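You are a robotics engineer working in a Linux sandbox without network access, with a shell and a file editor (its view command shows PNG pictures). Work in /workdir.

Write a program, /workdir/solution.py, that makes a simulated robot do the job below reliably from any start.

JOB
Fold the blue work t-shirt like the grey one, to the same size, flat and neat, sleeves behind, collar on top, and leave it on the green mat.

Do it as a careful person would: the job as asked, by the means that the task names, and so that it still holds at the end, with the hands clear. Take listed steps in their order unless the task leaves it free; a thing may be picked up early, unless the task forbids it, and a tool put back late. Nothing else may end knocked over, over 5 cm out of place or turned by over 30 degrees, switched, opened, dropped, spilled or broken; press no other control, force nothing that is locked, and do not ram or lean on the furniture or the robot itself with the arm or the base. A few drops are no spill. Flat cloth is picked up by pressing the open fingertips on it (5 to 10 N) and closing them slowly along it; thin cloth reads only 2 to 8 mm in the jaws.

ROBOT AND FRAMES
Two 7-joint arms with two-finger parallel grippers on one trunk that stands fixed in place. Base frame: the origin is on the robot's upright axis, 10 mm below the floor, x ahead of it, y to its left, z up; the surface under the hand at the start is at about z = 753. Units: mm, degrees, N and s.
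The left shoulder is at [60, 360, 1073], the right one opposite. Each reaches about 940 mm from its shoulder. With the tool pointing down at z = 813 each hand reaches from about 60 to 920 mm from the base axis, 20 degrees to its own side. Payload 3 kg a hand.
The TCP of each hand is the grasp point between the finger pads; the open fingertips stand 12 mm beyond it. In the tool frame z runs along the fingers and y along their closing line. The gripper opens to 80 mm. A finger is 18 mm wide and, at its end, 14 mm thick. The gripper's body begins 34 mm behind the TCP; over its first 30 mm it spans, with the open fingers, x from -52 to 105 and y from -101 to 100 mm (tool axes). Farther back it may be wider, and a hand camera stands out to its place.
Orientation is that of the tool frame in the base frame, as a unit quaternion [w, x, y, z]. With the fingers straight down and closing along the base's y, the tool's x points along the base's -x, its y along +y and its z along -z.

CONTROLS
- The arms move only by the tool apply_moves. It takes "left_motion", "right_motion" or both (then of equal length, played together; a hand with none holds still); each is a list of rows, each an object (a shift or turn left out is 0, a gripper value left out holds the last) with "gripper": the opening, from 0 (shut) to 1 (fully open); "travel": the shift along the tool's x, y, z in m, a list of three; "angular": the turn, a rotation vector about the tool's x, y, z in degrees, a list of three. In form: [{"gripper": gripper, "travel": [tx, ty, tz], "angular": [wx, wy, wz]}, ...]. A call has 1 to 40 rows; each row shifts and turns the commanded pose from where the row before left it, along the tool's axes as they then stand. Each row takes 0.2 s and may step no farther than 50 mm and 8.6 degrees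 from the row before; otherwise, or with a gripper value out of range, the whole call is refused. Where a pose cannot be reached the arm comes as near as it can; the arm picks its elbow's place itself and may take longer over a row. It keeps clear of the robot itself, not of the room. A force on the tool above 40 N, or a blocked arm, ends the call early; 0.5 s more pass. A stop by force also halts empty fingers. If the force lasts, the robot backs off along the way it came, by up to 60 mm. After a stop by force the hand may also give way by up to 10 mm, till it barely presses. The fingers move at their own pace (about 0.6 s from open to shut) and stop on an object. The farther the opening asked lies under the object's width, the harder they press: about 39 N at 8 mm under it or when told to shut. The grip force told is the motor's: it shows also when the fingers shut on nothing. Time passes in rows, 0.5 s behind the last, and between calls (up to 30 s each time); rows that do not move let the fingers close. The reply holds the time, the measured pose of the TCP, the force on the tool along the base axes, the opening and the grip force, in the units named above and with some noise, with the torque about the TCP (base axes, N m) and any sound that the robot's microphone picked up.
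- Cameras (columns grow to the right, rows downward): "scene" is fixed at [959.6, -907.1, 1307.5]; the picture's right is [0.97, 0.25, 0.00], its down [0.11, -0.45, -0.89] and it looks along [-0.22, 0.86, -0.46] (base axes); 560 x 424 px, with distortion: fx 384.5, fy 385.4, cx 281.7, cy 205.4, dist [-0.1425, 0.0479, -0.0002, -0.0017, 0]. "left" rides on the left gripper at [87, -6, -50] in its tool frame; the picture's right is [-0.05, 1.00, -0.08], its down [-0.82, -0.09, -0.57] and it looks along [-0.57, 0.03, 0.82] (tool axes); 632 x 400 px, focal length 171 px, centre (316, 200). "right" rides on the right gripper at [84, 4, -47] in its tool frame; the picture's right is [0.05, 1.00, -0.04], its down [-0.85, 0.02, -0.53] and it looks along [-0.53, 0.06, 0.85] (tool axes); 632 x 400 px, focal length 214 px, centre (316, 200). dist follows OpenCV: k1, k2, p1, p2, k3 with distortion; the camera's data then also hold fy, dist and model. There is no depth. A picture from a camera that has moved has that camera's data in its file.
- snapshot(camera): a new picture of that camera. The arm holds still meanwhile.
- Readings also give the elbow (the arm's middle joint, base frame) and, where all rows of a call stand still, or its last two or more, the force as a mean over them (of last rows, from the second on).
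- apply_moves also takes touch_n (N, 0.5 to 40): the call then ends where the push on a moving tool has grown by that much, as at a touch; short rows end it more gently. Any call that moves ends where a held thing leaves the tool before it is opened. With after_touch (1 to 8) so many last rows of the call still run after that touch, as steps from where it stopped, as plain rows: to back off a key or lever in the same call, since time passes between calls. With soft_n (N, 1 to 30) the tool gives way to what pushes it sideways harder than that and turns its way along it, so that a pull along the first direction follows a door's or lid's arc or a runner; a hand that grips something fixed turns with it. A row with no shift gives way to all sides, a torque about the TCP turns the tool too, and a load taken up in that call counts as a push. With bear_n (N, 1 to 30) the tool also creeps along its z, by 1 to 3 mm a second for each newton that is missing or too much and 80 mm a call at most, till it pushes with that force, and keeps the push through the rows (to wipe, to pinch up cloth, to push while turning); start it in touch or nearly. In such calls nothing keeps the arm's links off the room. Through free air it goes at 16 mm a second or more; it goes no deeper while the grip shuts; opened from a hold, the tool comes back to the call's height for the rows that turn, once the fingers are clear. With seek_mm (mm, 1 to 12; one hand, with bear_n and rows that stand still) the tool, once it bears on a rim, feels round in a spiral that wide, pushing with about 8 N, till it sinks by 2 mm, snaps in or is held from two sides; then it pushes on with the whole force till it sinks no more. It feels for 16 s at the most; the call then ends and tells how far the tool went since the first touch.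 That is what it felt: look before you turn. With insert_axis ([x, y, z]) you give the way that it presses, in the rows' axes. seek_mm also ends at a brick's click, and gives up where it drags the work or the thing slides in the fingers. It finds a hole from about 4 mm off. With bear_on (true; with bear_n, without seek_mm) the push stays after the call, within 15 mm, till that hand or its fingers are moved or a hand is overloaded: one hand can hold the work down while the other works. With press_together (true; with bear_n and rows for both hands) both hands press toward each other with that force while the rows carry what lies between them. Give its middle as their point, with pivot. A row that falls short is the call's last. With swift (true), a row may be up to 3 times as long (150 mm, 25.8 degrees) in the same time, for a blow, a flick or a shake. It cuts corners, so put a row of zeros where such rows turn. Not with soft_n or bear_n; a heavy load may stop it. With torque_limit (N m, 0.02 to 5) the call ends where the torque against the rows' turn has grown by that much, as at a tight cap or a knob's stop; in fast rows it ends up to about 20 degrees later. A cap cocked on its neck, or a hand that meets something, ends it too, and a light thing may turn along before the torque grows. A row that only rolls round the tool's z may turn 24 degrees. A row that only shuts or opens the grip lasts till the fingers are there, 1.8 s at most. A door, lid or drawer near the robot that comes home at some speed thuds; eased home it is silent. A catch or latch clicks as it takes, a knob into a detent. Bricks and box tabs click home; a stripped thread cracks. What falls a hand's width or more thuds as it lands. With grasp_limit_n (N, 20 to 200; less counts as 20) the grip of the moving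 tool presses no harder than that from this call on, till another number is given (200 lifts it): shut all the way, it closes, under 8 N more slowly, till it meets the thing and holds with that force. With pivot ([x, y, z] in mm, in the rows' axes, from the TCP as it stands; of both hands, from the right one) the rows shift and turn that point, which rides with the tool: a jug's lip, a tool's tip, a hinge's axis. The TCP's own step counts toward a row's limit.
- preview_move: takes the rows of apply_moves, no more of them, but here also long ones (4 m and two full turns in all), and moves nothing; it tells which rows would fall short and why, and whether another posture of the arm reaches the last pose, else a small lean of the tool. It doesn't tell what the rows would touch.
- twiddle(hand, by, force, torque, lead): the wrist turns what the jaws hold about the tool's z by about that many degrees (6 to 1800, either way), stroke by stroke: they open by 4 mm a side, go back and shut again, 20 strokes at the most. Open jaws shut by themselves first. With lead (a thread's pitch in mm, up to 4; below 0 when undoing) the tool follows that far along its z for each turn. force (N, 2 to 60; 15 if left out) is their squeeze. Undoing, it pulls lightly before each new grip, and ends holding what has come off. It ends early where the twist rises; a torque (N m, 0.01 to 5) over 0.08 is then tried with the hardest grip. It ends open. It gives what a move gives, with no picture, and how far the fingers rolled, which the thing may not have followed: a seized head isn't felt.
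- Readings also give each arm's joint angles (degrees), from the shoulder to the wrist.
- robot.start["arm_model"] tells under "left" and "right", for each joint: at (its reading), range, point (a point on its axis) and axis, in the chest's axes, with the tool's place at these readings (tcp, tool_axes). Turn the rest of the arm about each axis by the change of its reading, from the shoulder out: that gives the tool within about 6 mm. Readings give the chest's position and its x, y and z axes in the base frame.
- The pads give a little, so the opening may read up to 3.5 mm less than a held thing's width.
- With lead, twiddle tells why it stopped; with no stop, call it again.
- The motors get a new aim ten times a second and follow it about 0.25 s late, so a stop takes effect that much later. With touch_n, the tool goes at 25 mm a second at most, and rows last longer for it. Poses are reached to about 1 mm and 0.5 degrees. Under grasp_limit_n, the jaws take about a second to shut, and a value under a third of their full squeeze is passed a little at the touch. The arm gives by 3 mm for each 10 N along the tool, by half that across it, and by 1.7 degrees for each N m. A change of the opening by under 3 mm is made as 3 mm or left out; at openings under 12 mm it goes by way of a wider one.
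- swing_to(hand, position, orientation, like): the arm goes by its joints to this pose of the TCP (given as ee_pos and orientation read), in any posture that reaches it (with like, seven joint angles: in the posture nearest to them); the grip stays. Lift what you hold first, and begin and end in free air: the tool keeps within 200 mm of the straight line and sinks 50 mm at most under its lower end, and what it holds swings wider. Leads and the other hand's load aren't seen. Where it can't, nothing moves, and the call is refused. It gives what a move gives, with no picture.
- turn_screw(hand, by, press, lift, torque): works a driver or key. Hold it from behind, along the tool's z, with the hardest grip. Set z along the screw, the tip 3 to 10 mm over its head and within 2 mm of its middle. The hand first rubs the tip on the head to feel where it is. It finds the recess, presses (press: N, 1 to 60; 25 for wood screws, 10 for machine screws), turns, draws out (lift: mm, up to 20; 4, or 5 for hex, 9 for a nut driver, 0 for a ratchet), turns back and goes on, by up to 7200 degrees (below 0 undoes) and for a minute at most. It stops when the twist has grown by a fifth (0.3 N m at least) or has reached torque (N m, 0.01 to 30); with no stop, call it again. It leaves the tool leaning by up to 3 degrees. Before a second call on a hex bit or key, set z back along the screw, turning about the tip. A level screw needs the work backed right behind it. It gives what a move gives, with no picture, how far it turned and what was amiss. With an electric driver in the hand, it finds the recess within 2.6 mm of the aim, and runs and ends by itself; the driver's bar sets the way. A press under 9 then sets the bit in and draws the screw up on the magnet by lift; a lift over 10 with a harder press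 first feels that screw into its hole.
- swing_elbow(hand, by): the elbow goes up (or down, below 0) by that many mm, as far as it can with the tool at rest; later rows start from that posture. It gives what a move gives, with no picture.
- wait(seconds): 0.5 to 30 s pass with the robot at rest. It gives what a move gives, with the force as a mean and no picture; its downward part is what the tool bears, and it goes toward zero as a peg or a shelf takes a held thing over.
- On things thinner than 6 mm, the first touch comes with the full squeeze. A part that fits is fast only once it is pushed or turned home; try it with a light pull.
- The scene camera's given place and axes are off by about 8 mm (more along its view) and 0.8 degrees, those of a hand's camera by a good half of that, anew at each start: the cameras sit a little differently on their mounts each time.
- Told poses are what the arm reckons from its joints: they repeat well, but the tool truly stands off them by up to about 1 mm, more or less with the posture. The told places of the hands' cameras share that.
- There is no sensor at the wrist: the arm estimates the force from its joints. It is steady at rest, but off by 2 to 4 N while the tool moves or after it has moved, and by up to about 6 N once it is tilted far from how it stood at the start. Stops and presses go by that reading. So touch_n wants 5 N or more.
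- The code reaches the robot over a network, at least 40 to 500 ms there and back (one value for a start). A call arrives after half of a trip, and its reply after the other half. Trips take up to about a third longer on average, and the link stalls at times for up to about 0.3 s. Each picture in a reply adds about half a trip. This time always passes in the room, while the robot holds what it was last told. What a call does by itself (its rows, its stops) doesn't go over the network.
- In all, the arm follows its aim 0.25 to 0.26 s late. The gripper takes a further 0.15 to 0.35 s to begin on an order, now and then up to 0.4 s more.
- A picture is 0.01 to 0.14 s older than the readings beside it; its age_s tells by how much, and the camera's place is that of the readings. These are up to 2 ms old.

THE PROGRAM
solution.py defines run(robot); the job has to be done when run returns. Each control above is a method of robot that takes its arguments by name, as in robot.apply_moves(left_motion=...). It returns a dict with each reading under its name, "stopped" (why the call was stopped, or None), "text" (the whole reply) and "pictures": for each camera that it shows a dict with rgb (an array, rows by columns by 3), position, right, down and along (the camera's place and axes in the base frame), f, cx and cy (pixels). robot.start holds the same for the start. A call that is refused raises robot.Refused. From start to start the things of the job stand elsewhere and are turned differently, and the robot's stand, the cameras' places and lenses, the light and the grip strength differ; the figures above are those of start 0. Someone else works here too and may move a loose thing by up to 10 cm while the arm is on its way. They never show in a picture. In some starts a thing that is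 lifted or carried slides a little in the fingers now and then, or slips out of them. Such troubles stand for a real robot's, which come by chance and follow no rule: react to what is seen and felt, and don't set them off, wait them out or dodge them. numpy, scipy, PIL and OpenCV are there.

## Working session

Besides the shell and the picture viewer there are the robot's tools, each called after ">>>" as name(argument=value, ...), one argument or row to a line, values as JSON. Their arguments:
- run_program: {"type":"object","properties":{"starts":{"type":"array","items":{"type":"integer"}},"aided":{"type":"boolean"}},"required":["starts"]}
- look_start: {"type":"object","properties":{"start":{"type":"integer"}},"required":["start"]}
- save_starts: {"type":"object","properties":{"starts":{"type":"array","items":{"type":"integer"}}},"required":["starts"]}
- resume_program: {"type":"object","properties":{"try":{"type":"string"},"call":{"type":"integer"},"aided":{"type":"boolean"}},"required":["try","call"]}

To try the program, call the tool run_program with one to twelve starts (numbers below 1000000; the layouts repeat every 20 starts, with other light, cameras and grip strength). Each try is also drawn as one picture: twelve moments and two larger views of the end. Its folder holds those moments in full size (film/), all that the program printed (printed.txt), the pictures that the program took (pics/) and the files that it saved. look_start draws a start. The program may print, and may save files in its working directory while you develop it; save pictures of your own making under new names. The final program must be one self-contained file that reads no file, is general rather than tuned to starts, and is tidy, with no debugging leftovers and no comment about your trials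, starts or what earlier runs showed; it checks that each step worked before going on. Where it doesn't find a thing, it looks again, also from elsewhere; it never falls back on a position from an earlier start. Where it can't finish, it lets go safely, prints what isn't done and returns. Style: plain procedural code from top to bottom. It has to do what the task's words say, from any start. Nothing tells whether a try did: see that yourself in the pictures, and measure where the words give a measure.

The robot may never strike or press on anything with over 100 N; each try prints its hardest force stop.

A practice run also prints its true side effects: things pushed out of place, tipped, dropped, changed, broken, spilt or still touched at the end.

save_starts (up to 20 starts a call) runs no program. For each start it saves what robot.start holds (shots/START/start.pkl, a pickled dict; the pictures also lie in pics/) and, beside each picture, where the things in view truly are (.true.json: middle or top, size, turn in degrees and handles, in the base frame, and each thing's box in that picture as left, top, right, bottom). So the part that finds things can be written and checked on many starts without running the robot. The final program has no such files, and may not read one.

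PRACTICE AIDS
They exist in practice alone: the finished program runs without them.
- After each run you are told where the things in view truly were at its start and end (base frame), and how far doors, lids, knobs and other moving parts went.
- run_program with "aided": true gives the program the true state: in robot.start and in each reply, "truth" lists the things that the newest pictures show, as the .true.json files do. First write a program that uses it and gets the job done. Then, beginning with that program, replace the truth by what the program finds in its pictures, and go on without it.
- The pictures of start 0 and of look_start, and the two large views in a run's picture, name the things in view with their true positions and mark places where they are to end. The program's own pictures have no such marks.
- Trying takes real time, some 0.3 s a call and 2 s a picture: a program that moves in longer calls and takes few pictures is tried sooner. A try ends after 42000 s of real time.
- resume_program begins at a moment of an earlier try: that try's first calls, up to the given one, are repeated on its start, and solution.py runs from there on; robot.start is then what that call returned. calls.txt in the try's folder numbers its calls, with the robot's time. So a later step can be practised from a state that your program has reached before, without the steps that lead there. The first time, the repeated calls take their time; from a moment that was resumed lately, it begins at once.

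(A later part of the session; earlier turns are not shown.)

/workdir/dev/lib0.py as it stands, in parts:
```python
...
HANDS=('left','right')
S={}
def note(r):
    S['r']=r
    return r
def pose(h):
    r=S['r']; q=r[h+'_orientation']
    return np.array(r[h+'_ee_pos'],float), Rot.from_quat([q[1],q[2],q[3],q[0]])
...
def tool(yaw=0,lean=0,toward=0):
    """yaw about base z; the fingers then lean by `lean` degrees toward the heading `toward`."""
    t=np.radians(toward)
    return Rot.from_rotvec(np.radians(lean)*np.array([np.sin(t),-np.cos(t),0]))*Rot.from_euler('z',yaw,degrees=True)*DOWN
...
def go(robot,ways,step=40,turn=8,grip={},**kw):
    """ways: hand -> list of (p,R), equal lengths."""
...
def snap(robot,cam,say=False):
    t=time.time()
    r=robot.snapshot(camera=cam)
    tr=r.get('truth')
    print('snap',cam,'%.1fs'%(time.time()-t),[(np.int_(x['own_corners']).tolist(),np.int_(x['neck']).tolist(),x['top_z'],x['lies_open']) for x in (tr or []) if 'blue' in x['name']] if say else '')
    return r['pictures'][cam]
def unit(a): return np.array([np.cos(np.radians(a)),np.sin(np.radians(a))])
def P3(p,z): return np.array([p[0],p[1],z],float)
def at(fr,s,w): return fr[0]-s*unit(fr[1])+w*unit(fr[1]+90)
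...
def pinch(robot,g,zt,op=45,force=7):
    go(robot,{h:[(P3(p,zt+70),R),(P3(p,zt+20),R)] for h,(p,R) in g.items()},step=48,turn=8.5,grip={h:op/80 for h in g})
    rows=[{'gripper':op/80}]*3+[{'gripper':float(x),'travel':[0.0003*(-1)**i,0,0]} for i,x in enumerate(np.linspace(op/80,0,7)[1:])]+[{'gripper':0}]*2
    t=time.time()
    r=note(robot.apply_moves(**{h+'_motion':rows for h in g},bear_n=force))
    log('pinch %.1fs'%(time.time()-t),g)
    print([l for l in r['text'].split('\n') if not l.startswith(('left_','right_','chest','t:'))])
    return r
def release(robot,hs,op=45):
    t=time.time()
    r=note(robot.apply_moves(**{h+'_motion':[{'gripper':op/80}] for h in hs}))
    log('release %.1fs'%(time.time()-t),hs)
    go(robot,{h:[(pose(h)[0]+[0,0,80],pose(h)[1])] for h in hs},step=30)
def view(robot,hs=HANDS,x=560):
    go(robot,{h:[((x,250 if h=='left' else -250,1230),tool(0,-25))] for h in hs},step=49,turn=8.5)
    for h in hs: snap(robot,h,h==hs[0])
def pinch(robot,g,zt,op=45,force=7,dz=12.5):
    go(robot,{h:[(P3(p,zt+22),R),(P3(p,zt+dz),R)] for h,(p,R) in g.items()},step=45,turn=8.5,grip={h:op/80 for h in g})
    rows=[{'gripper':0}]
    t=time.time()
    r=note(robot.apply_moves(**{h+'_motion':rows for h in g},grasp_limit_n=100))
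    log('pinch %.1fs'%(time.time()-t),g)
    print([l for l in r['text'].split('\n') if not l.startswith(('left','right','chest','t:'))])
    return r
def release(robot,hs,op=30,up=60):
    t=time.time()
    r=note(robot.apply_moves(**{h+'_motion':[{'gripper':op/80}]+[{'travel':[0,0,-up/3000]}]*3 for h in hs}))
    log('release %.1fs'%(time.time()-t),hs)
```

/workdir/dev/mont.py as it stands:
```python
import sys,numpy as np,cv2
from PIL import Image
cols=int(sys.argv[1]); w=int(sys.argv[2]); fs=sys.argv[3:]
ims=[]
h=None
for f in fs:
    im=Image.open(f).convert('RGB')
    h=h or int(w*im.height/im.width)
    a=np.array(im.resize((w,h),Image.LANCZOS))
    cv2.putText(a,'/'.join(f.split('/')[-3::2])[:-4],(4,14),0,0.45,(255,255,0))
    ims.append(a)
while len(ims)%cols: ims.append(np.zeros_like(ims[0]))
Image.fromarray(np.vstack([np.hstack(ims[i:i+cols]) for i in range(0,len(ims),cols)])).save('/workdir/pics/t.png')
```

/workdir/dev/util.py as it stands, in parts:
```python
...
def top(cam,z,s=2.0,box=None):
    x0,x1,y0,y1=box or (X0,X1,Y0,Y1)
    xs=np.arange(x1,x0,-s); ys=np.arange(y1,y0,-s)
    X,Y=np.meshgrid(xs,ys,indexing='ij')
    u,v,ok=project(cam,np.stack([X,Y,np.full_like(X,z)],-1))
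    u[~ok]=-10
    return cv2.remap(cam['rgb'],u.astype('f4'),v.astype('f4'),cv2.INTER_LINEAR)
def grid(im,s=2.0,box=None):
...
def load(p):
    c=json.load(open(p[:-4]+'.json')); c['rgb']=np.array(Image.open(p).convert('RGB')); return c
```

View /workdir/pics/t.png

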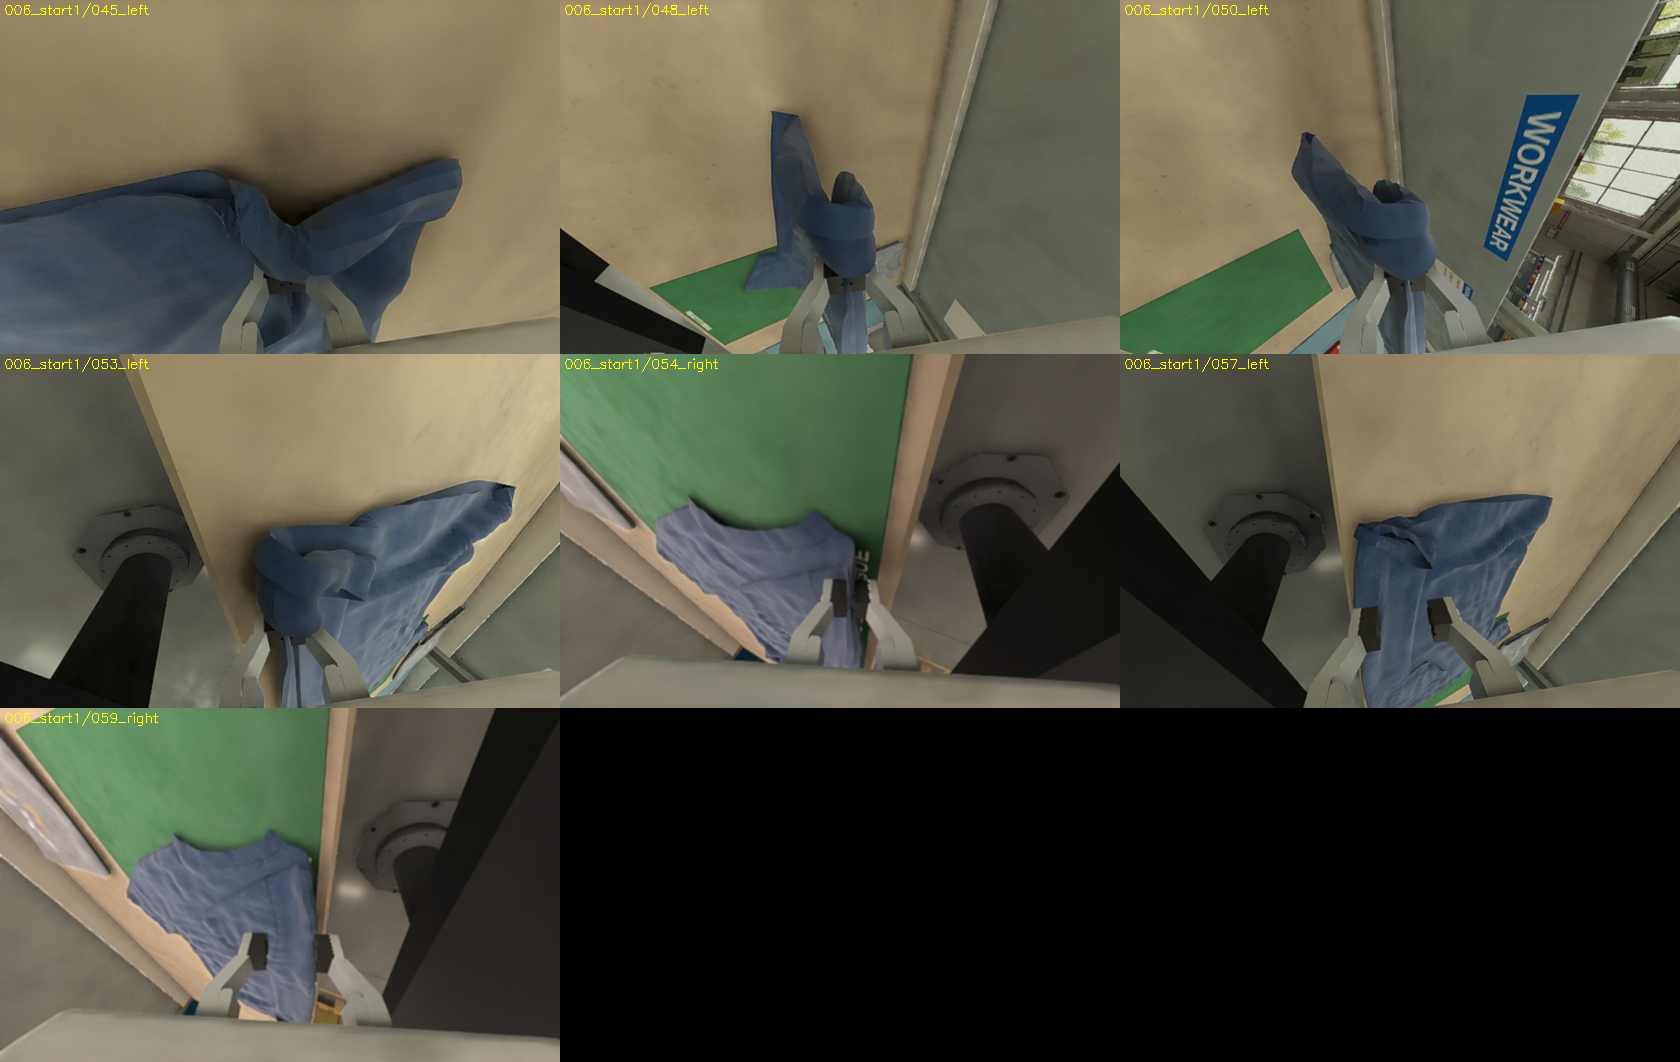

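```bash
cd /workdir; cat >> dev/lib0.py <<'E'
def log(tag,hs=HANDS):
    r=S['r']
    print(tag,'t=%.1f'%r['t'],r['stopped'] or '',*['%s%s F%s w%.1f g%.0f'%(h[0],np.round(r[h+'_ee_pos']).astype(int).tolist(),np.round(r[h+'_wrist_force']).astype(int).tolist(),r[h+'_width'],r[h+'_finger_force']) for h in hs],*[l for l in r['text'].split('\n') if not l.startswith(('left_','right_','chest','t:')) and 'joints allow' not in l])
E
cat dev/lib0.py > solution.py; cat >> solution.py <<'E'
def run(robot):
    note(robot.start)
    print([S['r'][h+'_joint angles'] for h in HANDS])
    view(robot)
    print([S['r'][h+'_joint angles'] for h in HANDS])
    view(robot)
E
```

```text
(no output)
```

>>> resume_program(
  try="006_start1",
  call=41,
  aided=true,
)

```text
start 1: the program ran to its end; ended at 93 s after 6 calls; force stops 0; side effects: none; picture: runs/007_start1/film.png
truly, at the start (base frame, mm): green mat top [501.0, -274.0, 750.0], turned -96.0 degrees; blue work t-shirt middle [604.0, 376.0, 751.0], its own corners (two of the hem, then the upper outer ends) [[496.0, 698.0, 749.0], [713.0, 258.0, 755.0], [686.0, -14.0, 748.0], [760.0, 706.0, 748.0]], the middle of its top edge [853.0, 333.0, 749.0], 75% lying open
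truly, at the end (base frame, mm): green mat top [501.0, -274.0, 750.0], turned -96.0 degrees; blue work t-shirt middle [475.0, -41.0, 753.0], its own corners (two of the hem, then the upper outer ends) [[423.0, 249.0, 786.0], [687.0, 287.0, 749.0], [767.0, -234.0, 748.0], [495.0, -213.0, 756.0]], the middle of its top edge [403.0, -333.0, 752.0], 72% lying open
[[-57.7, 0.0, 64.3, 160.6, -159.5, 1.0, 70.1], [-10.4, -11.4, 17.7, 173.5, -145.4, 2.6, 69.2]]
go 6.3s t=90.0  l[355, 295, 862] F[1, 1, 0] w29.9 g0 r[281, -303, 847] F[0, 1, 1] w29.6 g0 right hand out of reach, approached as far as the arm can: row 1 (row 1: the arm would meet the robot's body; short by 23.0 mm and 4.0 degrees)
snap left 0.7s [([[423, 249, 786], [687, 287, 749], [767, -234, 748], [495, -213, 756]], [403, -333, 752], 786.0, 0.72)]
snap right 0.7s 
[[-66.7, -9.9, 71.1, 157.5, -141.9, -10.8, 60.5], [-21.5, -14.4, 25.6, 173.0, -135.2, -2.6, 59.1]]
go 0.8s t=92.1  l[370, 290, 893] F[0, 0, 1] w29.9 g0 r[280, -303, 847] F[-1, 0, 1] w29.6 g0 right hand out of reach, approached as far as the arm can: row 1 (row 1: the arm would meet the robot's body; short by 40.0 mm and 7.0 degrees)
snap left 0.5s [([[423, 249, 786], [687, 287, 749], [767, -234, 748], [495, -213, 756]], [403, -333, 752], 786.0, 0.72)]
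snap right 0.5s
```

```bash
cd /workdir; cat > dev/tops.py <<'E'
import sys; sys.path.insert(0,'/workdir/dev')
from util import *
z=float(sys.argv[1]); box=tuple(map(float,sys.argv[2].split(','))); s=float(sys.argv[3]); cols=int(sys.argv[4])
ims=[]
for f in sys.argv[5:]:
    a=grid(np.clip(top(load(f),z,s,box)*1.3,0,255).astype('u1'),s,box)
    cv2.putText(a,'/'.join(f.split('/')[-3::2])[:-4],(30,a.shape[0]-6),0,0.45,(255,255,0)); ims.append(a)
while len(ims)%cols: ims.append(np.zeros_like(ims[0]))
Image.fromarray(np.vstack([np.hstack(ims[i:i+cols]) for i in range(0,len(ims),cols)])).save('/workdir/pics/t.png')
E
python3 dev/tops.py 752 230,900,-500,450 1.2 2 $(ls runs/007*/pics/*.png | tail -2)
```

```text
(no output)
```

View /workdir/pics/t.png

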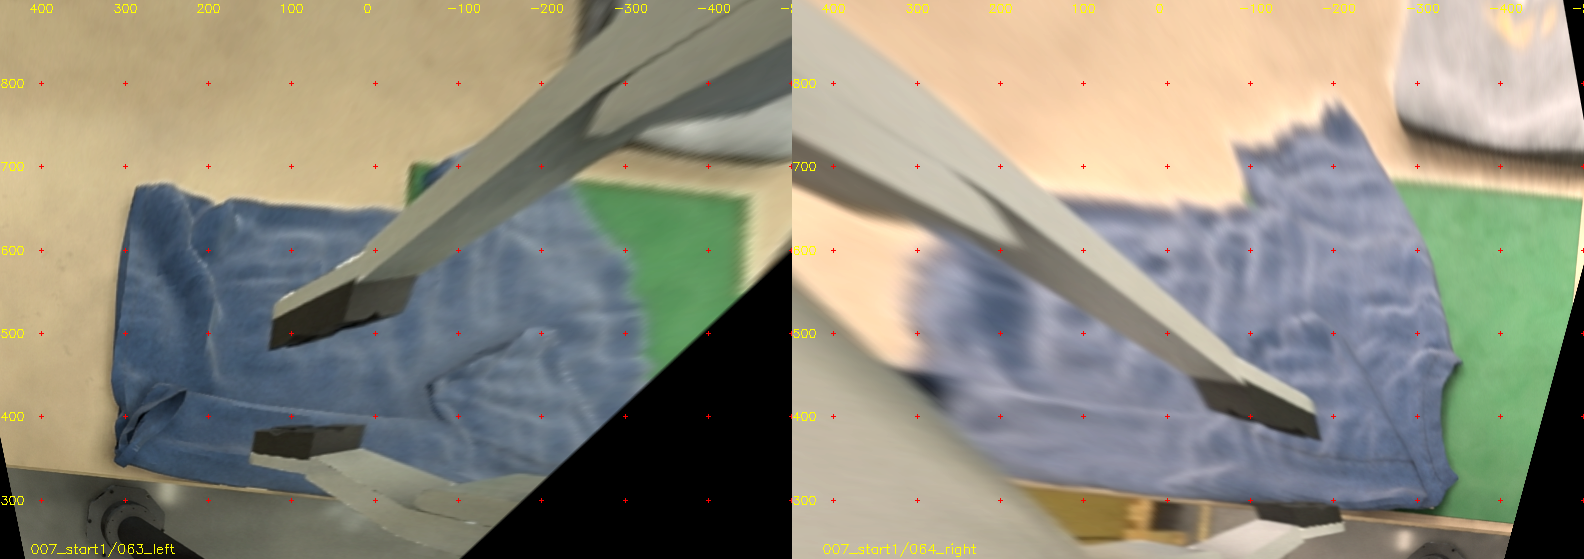

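```bash
cd /workdir; cat dev/lib0.py > solution.py; cat >> solution.py <<'E'
def run(robot):
    note(robot.start)
    go(robot,{h:[(pose(h)[0]+[200,0,30],pose(h)[1])] for h in HANDS})
    for h in HANDS:
        q=tool(0,-25).as_quat()
        note(robot.swing_to(hand=h,position=[560,250 if h=='left' else -250,1230],orientation=[q[3],q[0],q[1],q[2]],like=[5,0,0,110,0,90,0])); log('swing')
    view(robot)
E
```

```text
(no output)
```

>>> resume_program(
  try="006_start1",
  call=41,
  aided=true,
)

```text
start 1: the program ran to its end; ended at 100 s after 6 calls; force stops 0; side effects: none; picture: runs/008_start1/film.png
truly, at the start (base frame, mm): green mat top [501.0, -274.0, 750.0], turned -96.0 degrees; blue work t-shirt middle [604.0, 376.0, 751.0], its own corners (two of the hem, then the upper outer ends) [[496.0, 698.0, 749.0], [713.0, 258.0, 755.0], [686.0, -14.0, 748.0], [760.0, 706.0, 748.0]], the middle of its top edge [853.0, 333.0, 749.0], 75% lying open
truly, at the end (base frame, mm): green mat top [501.0, -274.0, 750.0], turned -96.0 degrees; blue work t-shirt middle [475.0, -41.0, 753.0], its own corners (two of the hem, then the upper outer ends) [[423.0, 249.0, 786.0], [687.0, 287.0, 749.0], [767.0, -234.0, 748.0], [495.0, -213.0, 756.0]], the middle of its top edge [403.0, -333.0, 752.0], 72% lying open
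go 6.1s t=91.1  l[536, 298, 861] F[0, -1, 1] w29.9 g0 r[471, -304, 863] F[-1, 1, 0] w29.6 g0
swing t=94.6  l[560, 250, 1231] F[2, -1, 0] w29.9 g0 r[471, -304, 864] F[-1, 1, 0] w29.6 g0
swing t=98.2  l[560, 250, 1230] F[1, 1, 0] w29.9 g0 r[560, -250, 1230] F[0, 0, -1] w29.6 g0
go 0.4s t=99.3  l[560, 250, 1229] F[0, 2, 1] w29.9 g0 r[560, -250, 1230] F[0, 0, 0] w29.6 g0
snap left 0.6s [([[423, 249, 786], [687, 287, 749], [767, -234, 748], [495, -213, 756]], [403, -333, 752], 786.0, 0.72)]
snap right 0.7s
```

```bash
cd /workdir; tail -n1 runs/008*/calls.txt; python3 dev/tops.py 752 230,900,-500,450 1.2 2 $(ls runs/008*/pics/*.png | tail -2)
```

```text
47 100.1 s snapshot
```

View /workdir/pics/t.png

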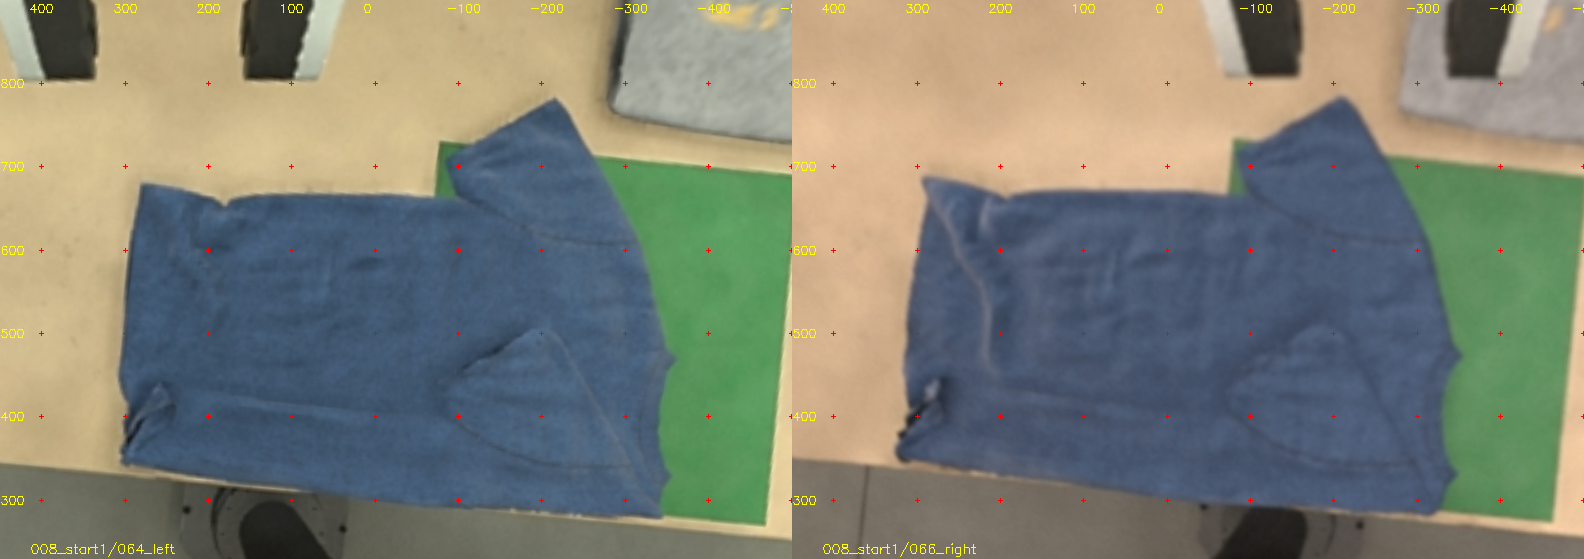

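```bash
cd /workdir; cat dev/lib0.py > solution.py; cat >> solution.py <<'E'
def run(robot):
    note(robot.start)
    zt=747; a=-6; U,V=unit(a),unit(a+90); edge=297
    T=lambda u,v,z: P3((edge+u)*U+v*V,zt+z)
    g={'left':(np.array([654,262.]),tool(a-90)),'right':(np.array([722,-162.]),tool(a+90+15))}
    go(robot,{h:[(P3(p,zt+100),R)] for h,(p,R) in g.items()},step=49,turn=8.5,grip={h:34/80 for h in HANDS})
    pinch(robot,g,zt,op=34,dz=12)
    snap(robot,'left');snap(robot,'right')
    ways={}
    for h,f,dv in (('left',255,15),('right',280,0)):
        p=g[h][0]; u=p@U-edge; v=p@V; r=u-15-f; y=a-90 if h=='left' else a+90
        ways[h]=[(T(f+(r-12*t/180)*np.cos(np.radians(t)),v+dv*min(1,t/60),14+t/180*20+(r-5)*np.sin(np.radians(t))),tool(y,20*(t-90)/90 if t>90 else 0,a)) for t in range(20,181,20)]
    go(robot,{h:w[:5] for h,w in ways.items()},step=25)
    snap(robot,'left');snap(robot,'right')
    go(robot,{h:w[5:] for h,w in ways.items()},step=25)
    snap(robot,'left');snap(robot,'right')
    release(robot,HANDS)
    view(robot)
E
```

```text
(no output)
```

>>> resume_program(
  try="008_start1",
  call=47,
  aided=true,
)

```text
start 1: the program ran to its end; ended at 123 s after 15 calls; force stops 1, the hardest at 43 N; side effects: none; picture: runs/009_start1/film.png
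truly, at the start (base frame, mm): green mat top [501.0, -274.0, 750.0], turned -96.0 degrees; blue work t-shirt middle [604.0, 376.0, 751.0], its own corners (two of the hem, then the upper outer ends) [[496.0, 698.0, 749.0], [713.0, 258.0, 755.0], [686.0, -14.0, 748.0], [760.0, 706.0, 748.0]], the middle of its top edge [853.0, 333.0, 749.0], 75% lying open
truly, at the end (base frame, mm): green mat top [501.0, -274.0, 750.0], turned -96.0 degrees; blue work t-shirt middle [440.0, -34.0, 757.0], its own corners (two of the hem, then the upper outer ends) [[416.0, 252.0, 785.0], [557.0, 302.0, 770.0], [491.0, -127.0, 791.0], [498.0, -214.0, 756.0]], the middle of its top edge [405.0, -333.0, 752.0], 51% lying open
go 1.7s t=103.7  l[654, 263, 847] F[1, 0, -2] w33.9 g0 r[722, -161, 846] F[-1, 0, -1] w33.6 g0
go 6.1s t=105.2 stopped in row 3 (right hand): the force on the tool passed its limit at 43 N (the readings are from after the stop); the commanded pose is now the measured one l[654, 263, 763] F[-2, -1, 4] w33.9 g0 r[723, -162, 765] F[0, 0, 0] w33.9 g0 stops so far: 1, the hardest at 43 N stopped in row 3 (right hand): the force on the tool passed its limit at 43 N (the readings are from after the stop); the commanded pose is now the measured one
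pinch 22.4s t=107.8  l[653, 263, 763] F[0, -1, 1] w3.2 g25 r[722, -162, 766] F[0, 0, -1] w2.0 g25 stops so far: 1, the hardest at 43 N
['stops so far: 1, the hardest at 43 N']
snap left 3.3s 
snap right 4.3s 
go 33.5s t=112.3  l[577, 285, 822] F[1, -1, 0] w3.2 g25 r[542, -144, 908] F[0, 0, -2] w2.0 g25 stops so far: 1, the hardest at 43 N
snap left 3.3s 
snap right 4.4s 
go 23.0s t=115.7  l[541, 289, 780] F[0, -1, 0] w3.2 g26 r[434, -131, 781] F[0, -1, 0] w2.0 g25 stops so far: 1, the hardest at 43 N
snap left 3.7s 
snap right 5.5s 
release 18.5s t=118.7  l[520, 292, 837] F[0, -1, 0] w30.2 g0 r[414, -130, 837] F[-1, 0, 0] w29.9 g0 stops so far: 1, the hardest at 43 N
go 4.2s t=122.3  l[560, 250, 1230] F[0, -1, 0] w30.2 g0 r[559, -248, 1231] F[0, 0, -1] w29.9 g0 stops so far: 1, the hardest at 43 N
snap left 0.7s [([[416, 252, 785], [557, 302, 770], [491, -127, 791], [498, -214, 756]], [405, -333, 752], 791.0, 0.51)]
snap right 0.5s
```

```bash
cd /workdir; tail -n1 runs/009*/calls.txt; cat > dev/show.sh <<'E'
# usage: show.sh RUN N_raw N_top z [box]
cd /workdir
fs=$(ls runs/$1/pics/*.png | tail -$(($2+$3)))
python3 dev/tops.py $4 ${5:-230,850,-520,450} 1.3 2 $(echo "$fs" | tail -$3); cp pics/t.png pics/t2.png
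if [ $2 -gt 0 ]; then python3 dev/mont.py 4 373 $(echo "$fs" | head -$2)
python3 -c "
from PIL import Image
a,b=Image.open('pics/t.png'),Image.open('pics/t2.png')
c=Image.new('RGB',(max(a.width,b.width),a.height+b.height)); c.paste(a,(0,0)); c.paste(b,(0,a.height)); c.save('pics/t.png')"; fi
E
bash dev/show.sh 009_start1 6 2 752
```

```text
62 123.1 s snapshot
```

View /workdir/pics/t.png

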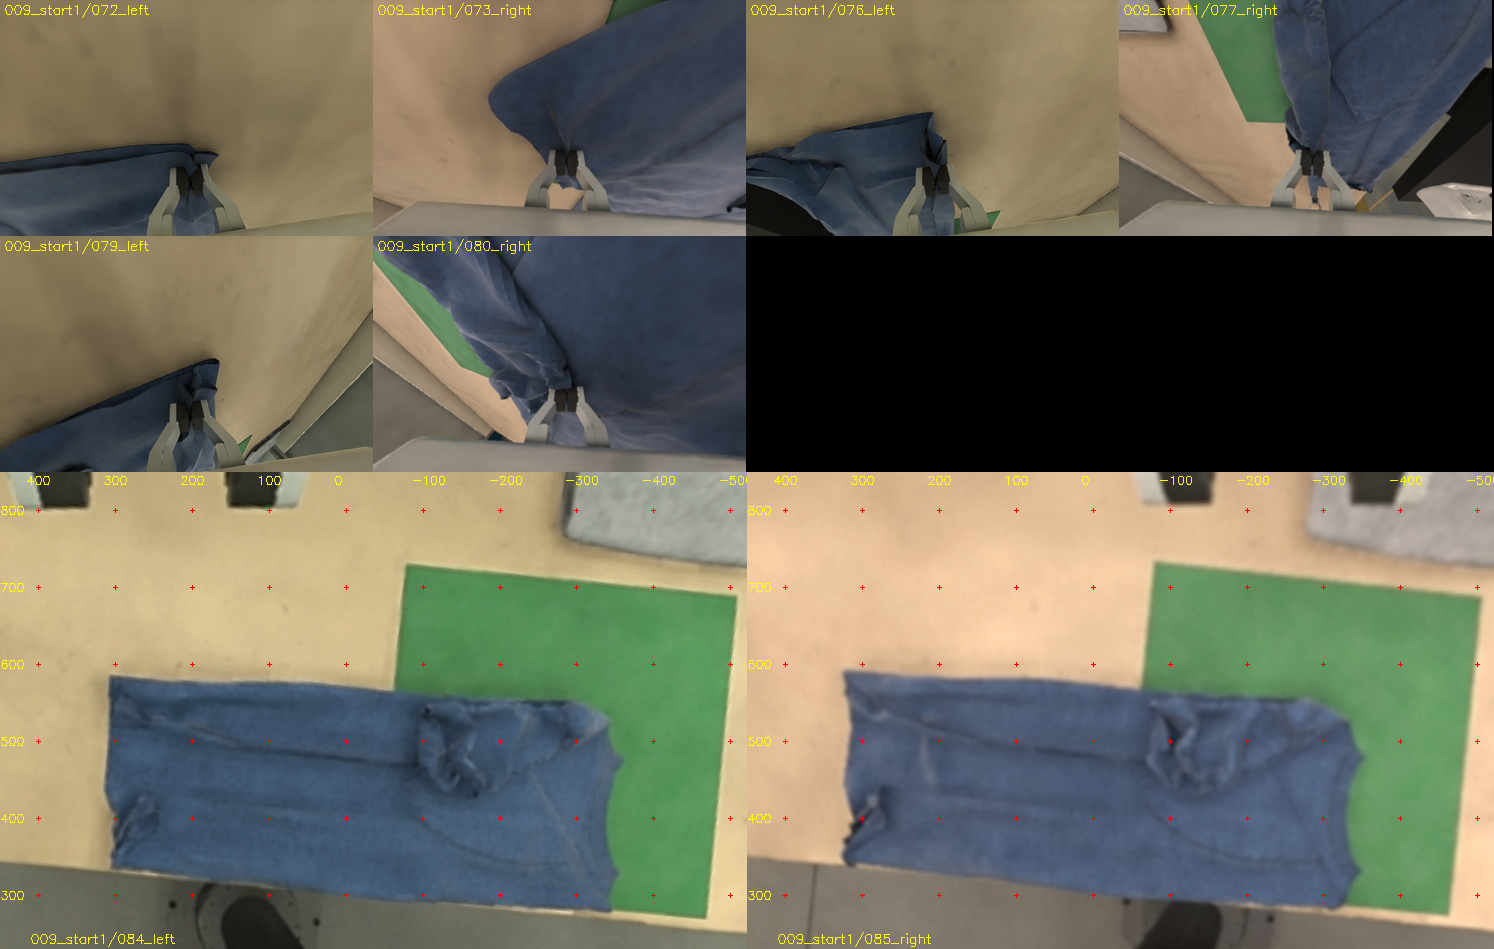

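```bash
cd /workdir; cat >> dev/lib0.py <<'E'
def pinch(robot,g,zt,op=45,force=7,dz=21):
    go(robot,{h:[(P3(p,zt+dz+15),R),(P3(p,zt+dz),R)] for h,(p,R) in g.items()},step=45,turn=8.5,grip={h:op/80 for h in g})
    rows=[{'gripper':op/80}]*2+[{'gripper':0}]
    t=time.time()
    r=note(robot.apply_moves(**{h+'_motion':rows for h in g},grasp_limit_n=100,bear_n=force))
    log('pinch %.1fs'%(time.time()-t),g)
    return r
def log(tag,hs=HANDS):
    r=S['r']
    print(tag,'t=%.1f'%r['t'],*['%s%s F%s w%.1f g%.0f'%(h[0],np.round(r[h+'_ee_pos']).astype(int).tolist(),np.round(r[h+'_wrist_force']).astype(int).tolist(),r[h+'_width'],r[h+'_finger_force']) for h in hs],*[l for l in r['text'].split('\n') if not l.startswith(('left_','right_','chest','t:','stops so')) and 'joints allow' not in l])
E
cat dev/lib0.py > solution.py; cat >> solution.py <<'E'
def run(robot):
    note(robot.start)
    zt=747; a=-6; U,V=unit(a),unit(a+90); edge=297
    T=lambda u,v,z: P3((edge+u)*U+v*V,zt+z)
    g={'left':(np.array([664,255.]),tool(a)),'right':(np.array([753,-206.]),tool(a))}
    go(robot,{h:[(P3(p,zt+100),R)] for h,(p,R) in g.items()},step=49,turn=8.5,grip={h:36/80 for h in HANDS})
    pinch(robot,g,zt,op=36)
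    snap(robot,'left');snap(robot,'right')
    ways={}
    for h,f,dv in (('left',262,8),('right',285,0)):
        p=g[h][0]; u=p@U-edge; v=p@V; r=u-f
        ways[h]=[(T(f+(r-15*t/180)*np.cos(np.radians(t)),v+dv*min(1,t/60),14+t/180*20+(r-5)*np.sin(np.radians(t))),tool(a,15*(t-90)/90 if t>90 else 0,a)) for t in range(20,181,20)]
    go(robot,{h:w[:5] for h,w in ways.items()},step=35)
    snap(robot,'left');snap(robot,'right')
    go(robot,{h:w[5:] for h,w in ways.items()},step=35)
    snap(robot,'left');snap(robot,'right')
    release(robot,HANDS)
    view(robot)
E
```

```text
(no output)
```

>>> resume_program(
  try="008_start1",
  call=47,
  aided=true,
)

```text
start 1: the program ran to its end; ended at 123 s after 15 calls; force stops 0; side effects: none; picture: runs/010_start1/film.png
truly, at the start (base frame, mm): green mat top [501.0, -274.0, 750.0], turned -96.0 degrees; blue work t-shirt middle [604.0, 376.0, 751.0], its own corners (two of the hem, then the upper outer ends) [[496.0, 698.0, 749.0], [713.0, 258.0, 755.0], [686.0, -14.0, 748.0], [760.0, 706.0, 748.0]], the middle of its top edge [853.0, 333.0, 749.0], 75% lying open
truly, at the end (base frame, mm): green mat top [501.0, -274.0, 750.0], turned -96.0 degrees; blue work t-shirt middle [427.0, -35.0, 757.0], its own corners (two of the hem, then the upper outer ends) [[422.0, 249.0, 785.0], [541.0, 293.0, 760.0], [408.0, -185.0, 776.0], [496.0, -213.0, 755.0]], the middle of its top edge [403.0, -334.0, 752.0], 48% lying open
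go 1.9s t=103.1 l[665, 256, 847] F[-1, 0, -1] w36.0 g0 r[754, -204, 846] F[0, 0, -2] w35.7 g0
go 6.7s t=104.5 l[664, 255, 769] F[0, 2, 1] w36.0 g0 r[754, -206, 768] F[-1, 1, -1] w35.7 g0
pinch 38.7s t=107.5 l[665, 255, 763] F[-1, -1, 8] w1.7 g21 r[754, -206, 762] F[-2, 1, 7] w3.5 g20
snap left 6.9s 
snap right 7.5s 
go 41.9s t=111.5 l[578, 272, 837] F[1, 0, -1] w1.7 g21 r[534, -184, 950] F[1, 1, -1] w3.5 g20
snap left 4.9s 
snap right 6.6s 
go 50.1s t=116.0 l[532, 277, 782] F[1, -1, 1] w1.7 g21 r[394, -168, 782] F[-1, 0, 1] w3.5 g21
snap left 6.8s 
snap right 8.4s 
release 34.4s t=118.9 l[516, 280, 838] F[2, 1, -1] w29.9 g0 r[380, -166, 839] F[0, -1, 0] w30.4 g0
go 5.4s t=121.6 l[558, 248, 1232] F[1, 1, 0] w29.9 g0 r[558, -251, 1230] F[-2, 1, -1] w30.4 g0
snap left 0.9s [([[422, 249, 785], [541, 293, 760], [408, -185, 776], [496, -213, 755]], [403, -334, 752], 791.0, 0.48)]
snap right 0.8s
```

```bash
cd /workdir; R=$(ls runs | tail -1); echo $R; tail -n1 runs/$R/calls.txt; bash dev/show.sh $R 6 2 752
```

```text
010_start1
62 122.6 s snapshot
```

View /workdir/pics/t.png

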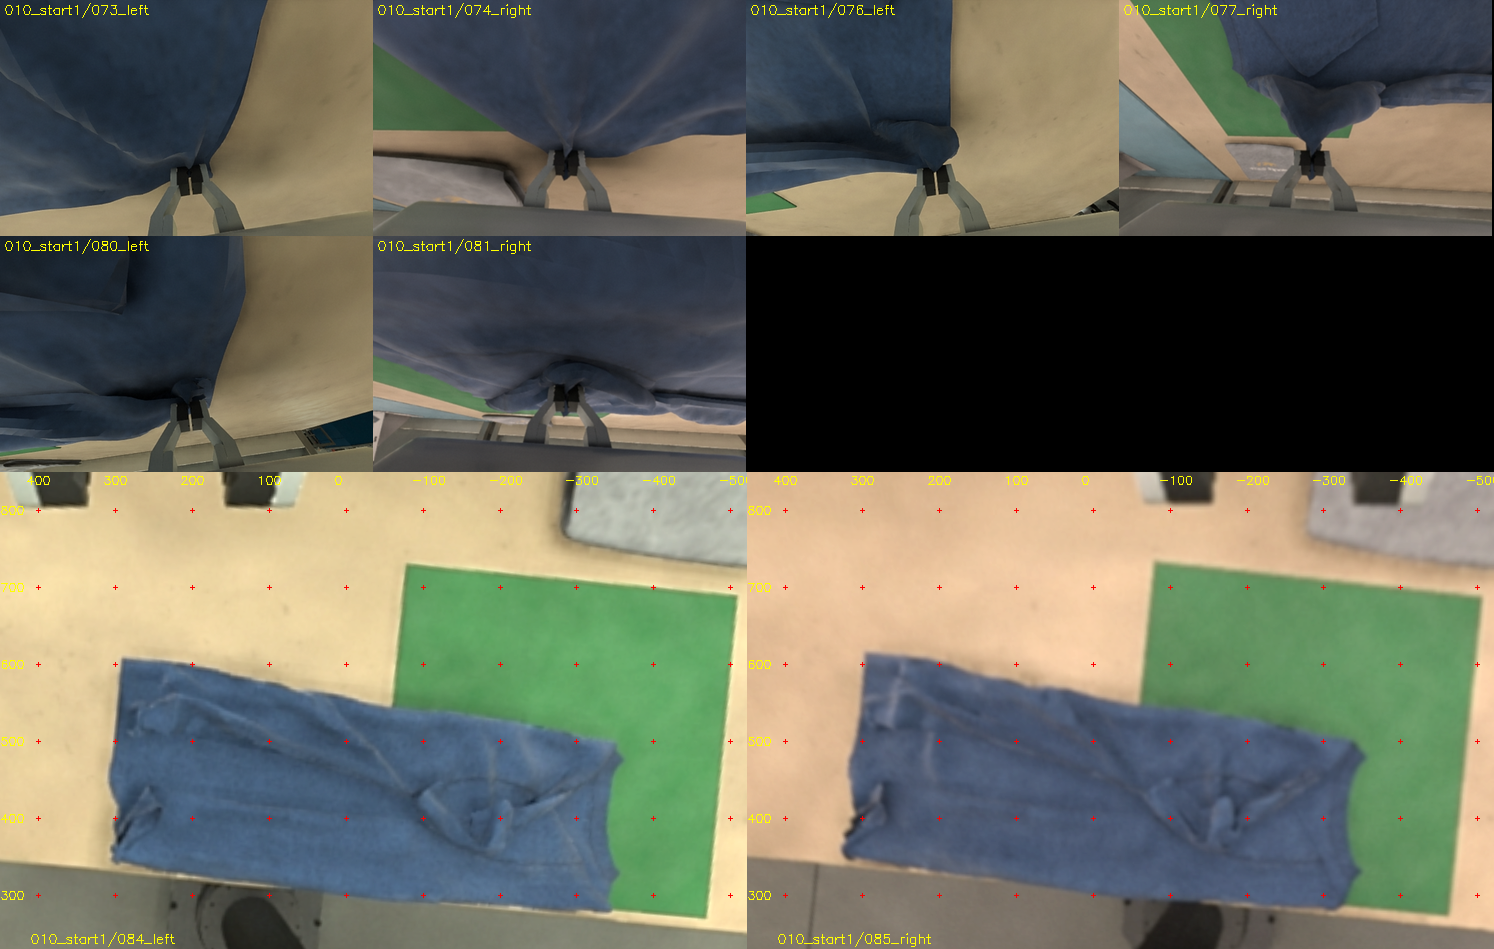

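```bash
cd /workdir; cat dev/lib0.py > solution.py; cat >> solution.py <<'E'
def run(robot):
    note(robot.start)
    zt=747; a=-6; U,V=unit(a),unit(a+90); edge=297
    T=lambda u,v,z: P3((edge+u)*U+v*V,zt+z)
    pl=np.array([693,198.]); Rl=tool(-103)
    go(robot,{'left':[(P3(pl+[50,0],zt+120),Rl)]},step=49,turn=8.5,grip={'left':48/80})
    snap(robot,'left')
    pinch(robot,{'left':(pl,Rl)},zt,op=48)
    def both(pts,step=35):
        go(robot,{'left':[(T(u,-275+d,z),tool(a-90,l,a)) for u,z,l,d in pts],'right':[(T(u,-275,z),tool(a+90,l,a)) for u,z,l,d in pts]},step=step)
    both([(370,60,0,565),(150,290,0,592)])
    snap(robot,'left',1);snap(robot,'right')
    both([(160,245,0,592),(390,35,0,592),(440,26,0,592)])
    snap(robot,'left',1)
    release(robot,HANDS)
    view(robot)
E
```

```text
(no output)
```

>>> resume_program(
  try="005_start1",
  call=29,
  aided=true,
)

```text
start 1: the program ran to its end; ended at 86 s after 13 calls; force stops 0; side effects: none; picture: runs/011_start1/film.png
truly, at the start (base frame, mm): green mat top [501.0, -274.0, 750.0], turned -96.0 degrees; blue work t-shirt middle [604.0, 376.0, 751.0], its own corners (two of the hem, then the upper outer ends) [[496.0, 698.0, 749.0], [713.0, 258.0, 755.0], [686.0, -14.0, 748.0], [760.0, 706.0, 748.0]], the middle of its top edge [853.0, 333.0, 749.0], 75% lying open
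truly, at the end (base frame, mm): green mat top [501.0, -274.0, 750.0], turned -96.0 degrees; blue work t-shirt middle [572.0, -58.0, 753.0], its own corners (two of the hem, then the upper outer ends) [[724.0, 219.0, 749.0], [431.0, 323.0, 755.0], [257.0, -194.0, 723.0], [522.0, -236.0, 752.0]], the middle of its top edge [587.0, -362.0, 752.0], 75% lying open
go 43.1s t=67.4 l[742, 196, 867] F[0, -2, 1] w48.1 g0
snap left 4.2s 
go 19.5s t=69.5 l[693, 197, 768] F[0, 0, -1] w48.1 g0
pinch 32.8s t=72.1 l[694, 197, 763] F[-1, -1, 8] w4.6 g15
go 40.9s t=75.3 l[478, 269, 1034] F[1, -2, -3] w4.6 g16 r[417, -320, 1037] F[1, 2, -2] w3.8 g25
snap left 4.2s [([[517, 256, 938], [347, 316, 754], [254, -218, 657], [448, -227, 828]], [411, -346, 909], 1042.0, 0.31)]
snap right 5.2s 
go 41.8s t=79.8 l[766, 239, 776] F[-1, -2, 0] w4.6 g16 r[704, -350, 776] F[-1, 3, 0] w3.8 g26
snap left 4.5s [([[722, 233, 749], [422, 324, 754], [258, -194, 723], [522, -236, 752]], [587, -362, 752], 780.0, 0.74)]
release 19.9s t=82.1 l[767, 242, 835] F[0, 0, 0] w29.6 g0 r[704, -352, 834] F[-1, 0, -2] w29.9 g0
go 2.3s t=85.3 l[561, 248, 1230] F[2, 0, 0] w29.6 g0 r[562, -250, 1230] F[-1, -1, -2] w29.9 g0
snap left 0.6s [([[724, 219, 749], [431, 323, 755], [257, -194, 723], [522, -236, 752]], [587, -362, 752], 774.0, 0.75)]
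snap right 0.9s
```

```bash
cd /workdir; R=$(ls runs | tail -1); echo $R; tail -n1 runs/$R/calls.txt; bash dev/show.sh $R 4 2 752
```

```text
011_start1
42 86.2 s snapshot
```

View /workdir/pics/t.png

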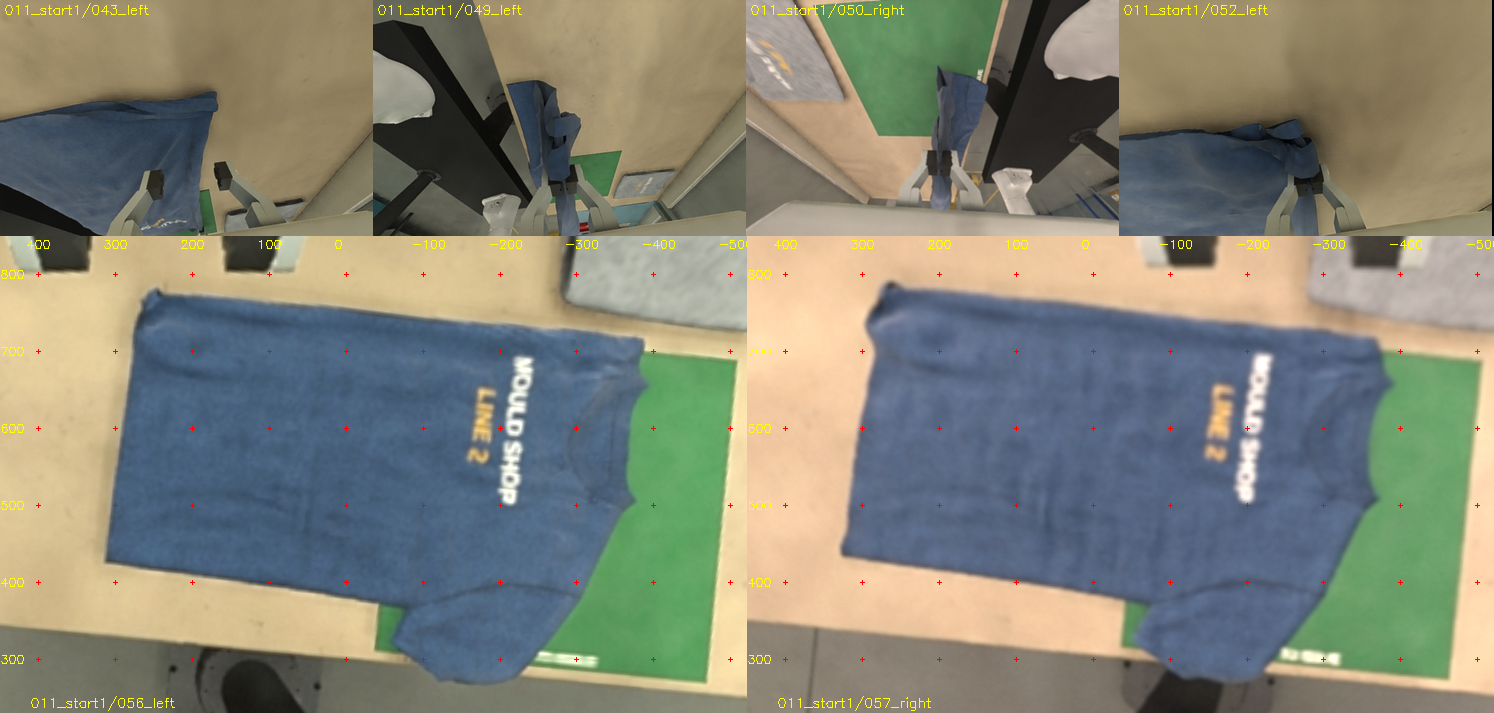

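```bash
cd /workdir; cat dev/lib0.py > solution.py; cat >> solution.py <<'E'
def run(robot):
    note(robot.start)
    zt=747; a=-5.5
    fr=(np.array([583,-363.]),a-90)
    g={'left':(at(fr,632,-138),tool(a-90)),'right':(at(fr,36,-140),tool(a+90))}
    go(robot,{h:[(P3(p,zt+100),R)] for h,(p,R) in g.items()},step=49,turn=8.5,grip={h:48/80 for h in HANDS})
    pinch(robot,g,zt,op=48)
    def both(pts,step=35):
        go(robot,{'left':[(P3(at(fr,632,w),zt+z),tool(a-90)) for w,z in pts],'right':[(P3(at(fr,36,w),zt+z),tool(a+90)) for w,z in pts]},step=step)
    both([(-125,60),(-20,200),(85,262)])
    snap(robot,'left',1);snap(robot,'right')
    both([(85,232),(-120,40),(-150,26)])
    snap(robot,'left',1);snap(robot,'right')
    release(robot,HANDS)
    view(robot)
E
```

```text
(no output)
```

>>> resume_program(
  try="011_start1",
  call=42,
  aided=true,
)

```text
start 1: the program ran to its end; ended at 113 s after 13 calls; force stops 0; side effects: none; picture: runs/012_start1/film.png
truly, at the start (base frame, mm): green mat top [501.0, -274.0, 750.0], turned -96.0 degrees; blue work t-shirt middle [604.0, 376.0, 751.0], its own corners (two of the hem, then the upper outer ends) [[496.0, 698.0, 749.0], [713.0, 258.0, 755.0], [686.0, -14.0, 748.0], [760.0, 706.0, 748.0]], the middle of its top edge [853.0, 333.0, 749.0], 75% lying open
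truly, at the end (base frame, mm): green mat top [501.0, -274.0, 750.0], turned -96.0 degrees; blue work t-shirt middle [615.0, -113.0, 759.0], its own corners (two of the hem, then the upper outer ends) [[697.0, 194.0, 749.0], [383.0, 130.0, 755.0], [605.0, -351.0, 772.0], [522.0, -236.0, 752.0]], the middle of its top edge [566.0, -352.0, 760.0], 48% lying open
go 2.0s t=89.5 l[507, 279, 847] F[0, -1, 1] w47.6 g0 r[446, -313, 846] F[-1, 0, 0] w47.8 g0
go 4.6s t=91.1 l[506, 280, 768] F[0, -1, 3] w47.6 g0 r[448, -313, 769] F[0, 0, 0] w47.8 g0
pinch 77.0s t=97.4 l[506, 279, 762] F[-1, -1, 8] w0.0 g19 r[448, -313, 765] F[-1, 0, 6] w3.5 g4
go 36.4s t=100.8 l[728, 259, 1006] F[1, -1, 1] w0.0 g20 r[672, -336, 1004] F[-2, 0, -1] w2.9 g2
snap left 4.6s [([[697, 196, 749], [383, 130, 755], [653, -371, 781], [522, -236, 753]], [687, -369, 862], 1004.0, 0.46)]
snap right 5.9s 
go 38.2s t=104.9 l[494, 282, 773] F[0, -1, 1] w0.0 g20 r[437, -313, 774] F[0, 0, -1] w2.3 g25
snap left 5.5s [([[697, 194, 749], [383, 130, 755], [603, -351, 771], [522, -236, 752]], [562, -353, 761], 794.0, 0.48)]
snap right 7.1s 
release 29.1s t=108.1 l[494, 281, 833] F[0, 0, -2] w29.9 g0 r[436, -313, 833] F[0, 0, 0] w30.4 g0
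go 2.1s t=111.4 l[559, 250, 1230] F[0, -1, 1] w29.9 g0 r[560, -251, 1230] F[0, 0, -1] w30.4 g0
snap left 1.0s [([[697, 194, 749], [383, 130, 755], [605, -351, 772], [522, -236, 752]], [566, -352, 760], 794.0, 0.48)]
snap right 0.7s
```

```bash
cd /workdir; R=$(ls runs | tail -1); echo $R; tail -n1 runs/$R/calls.txt; bash dev/show.sh $R 4 2 754
```

```text
012_start1
55 112.2 s snapshot
```

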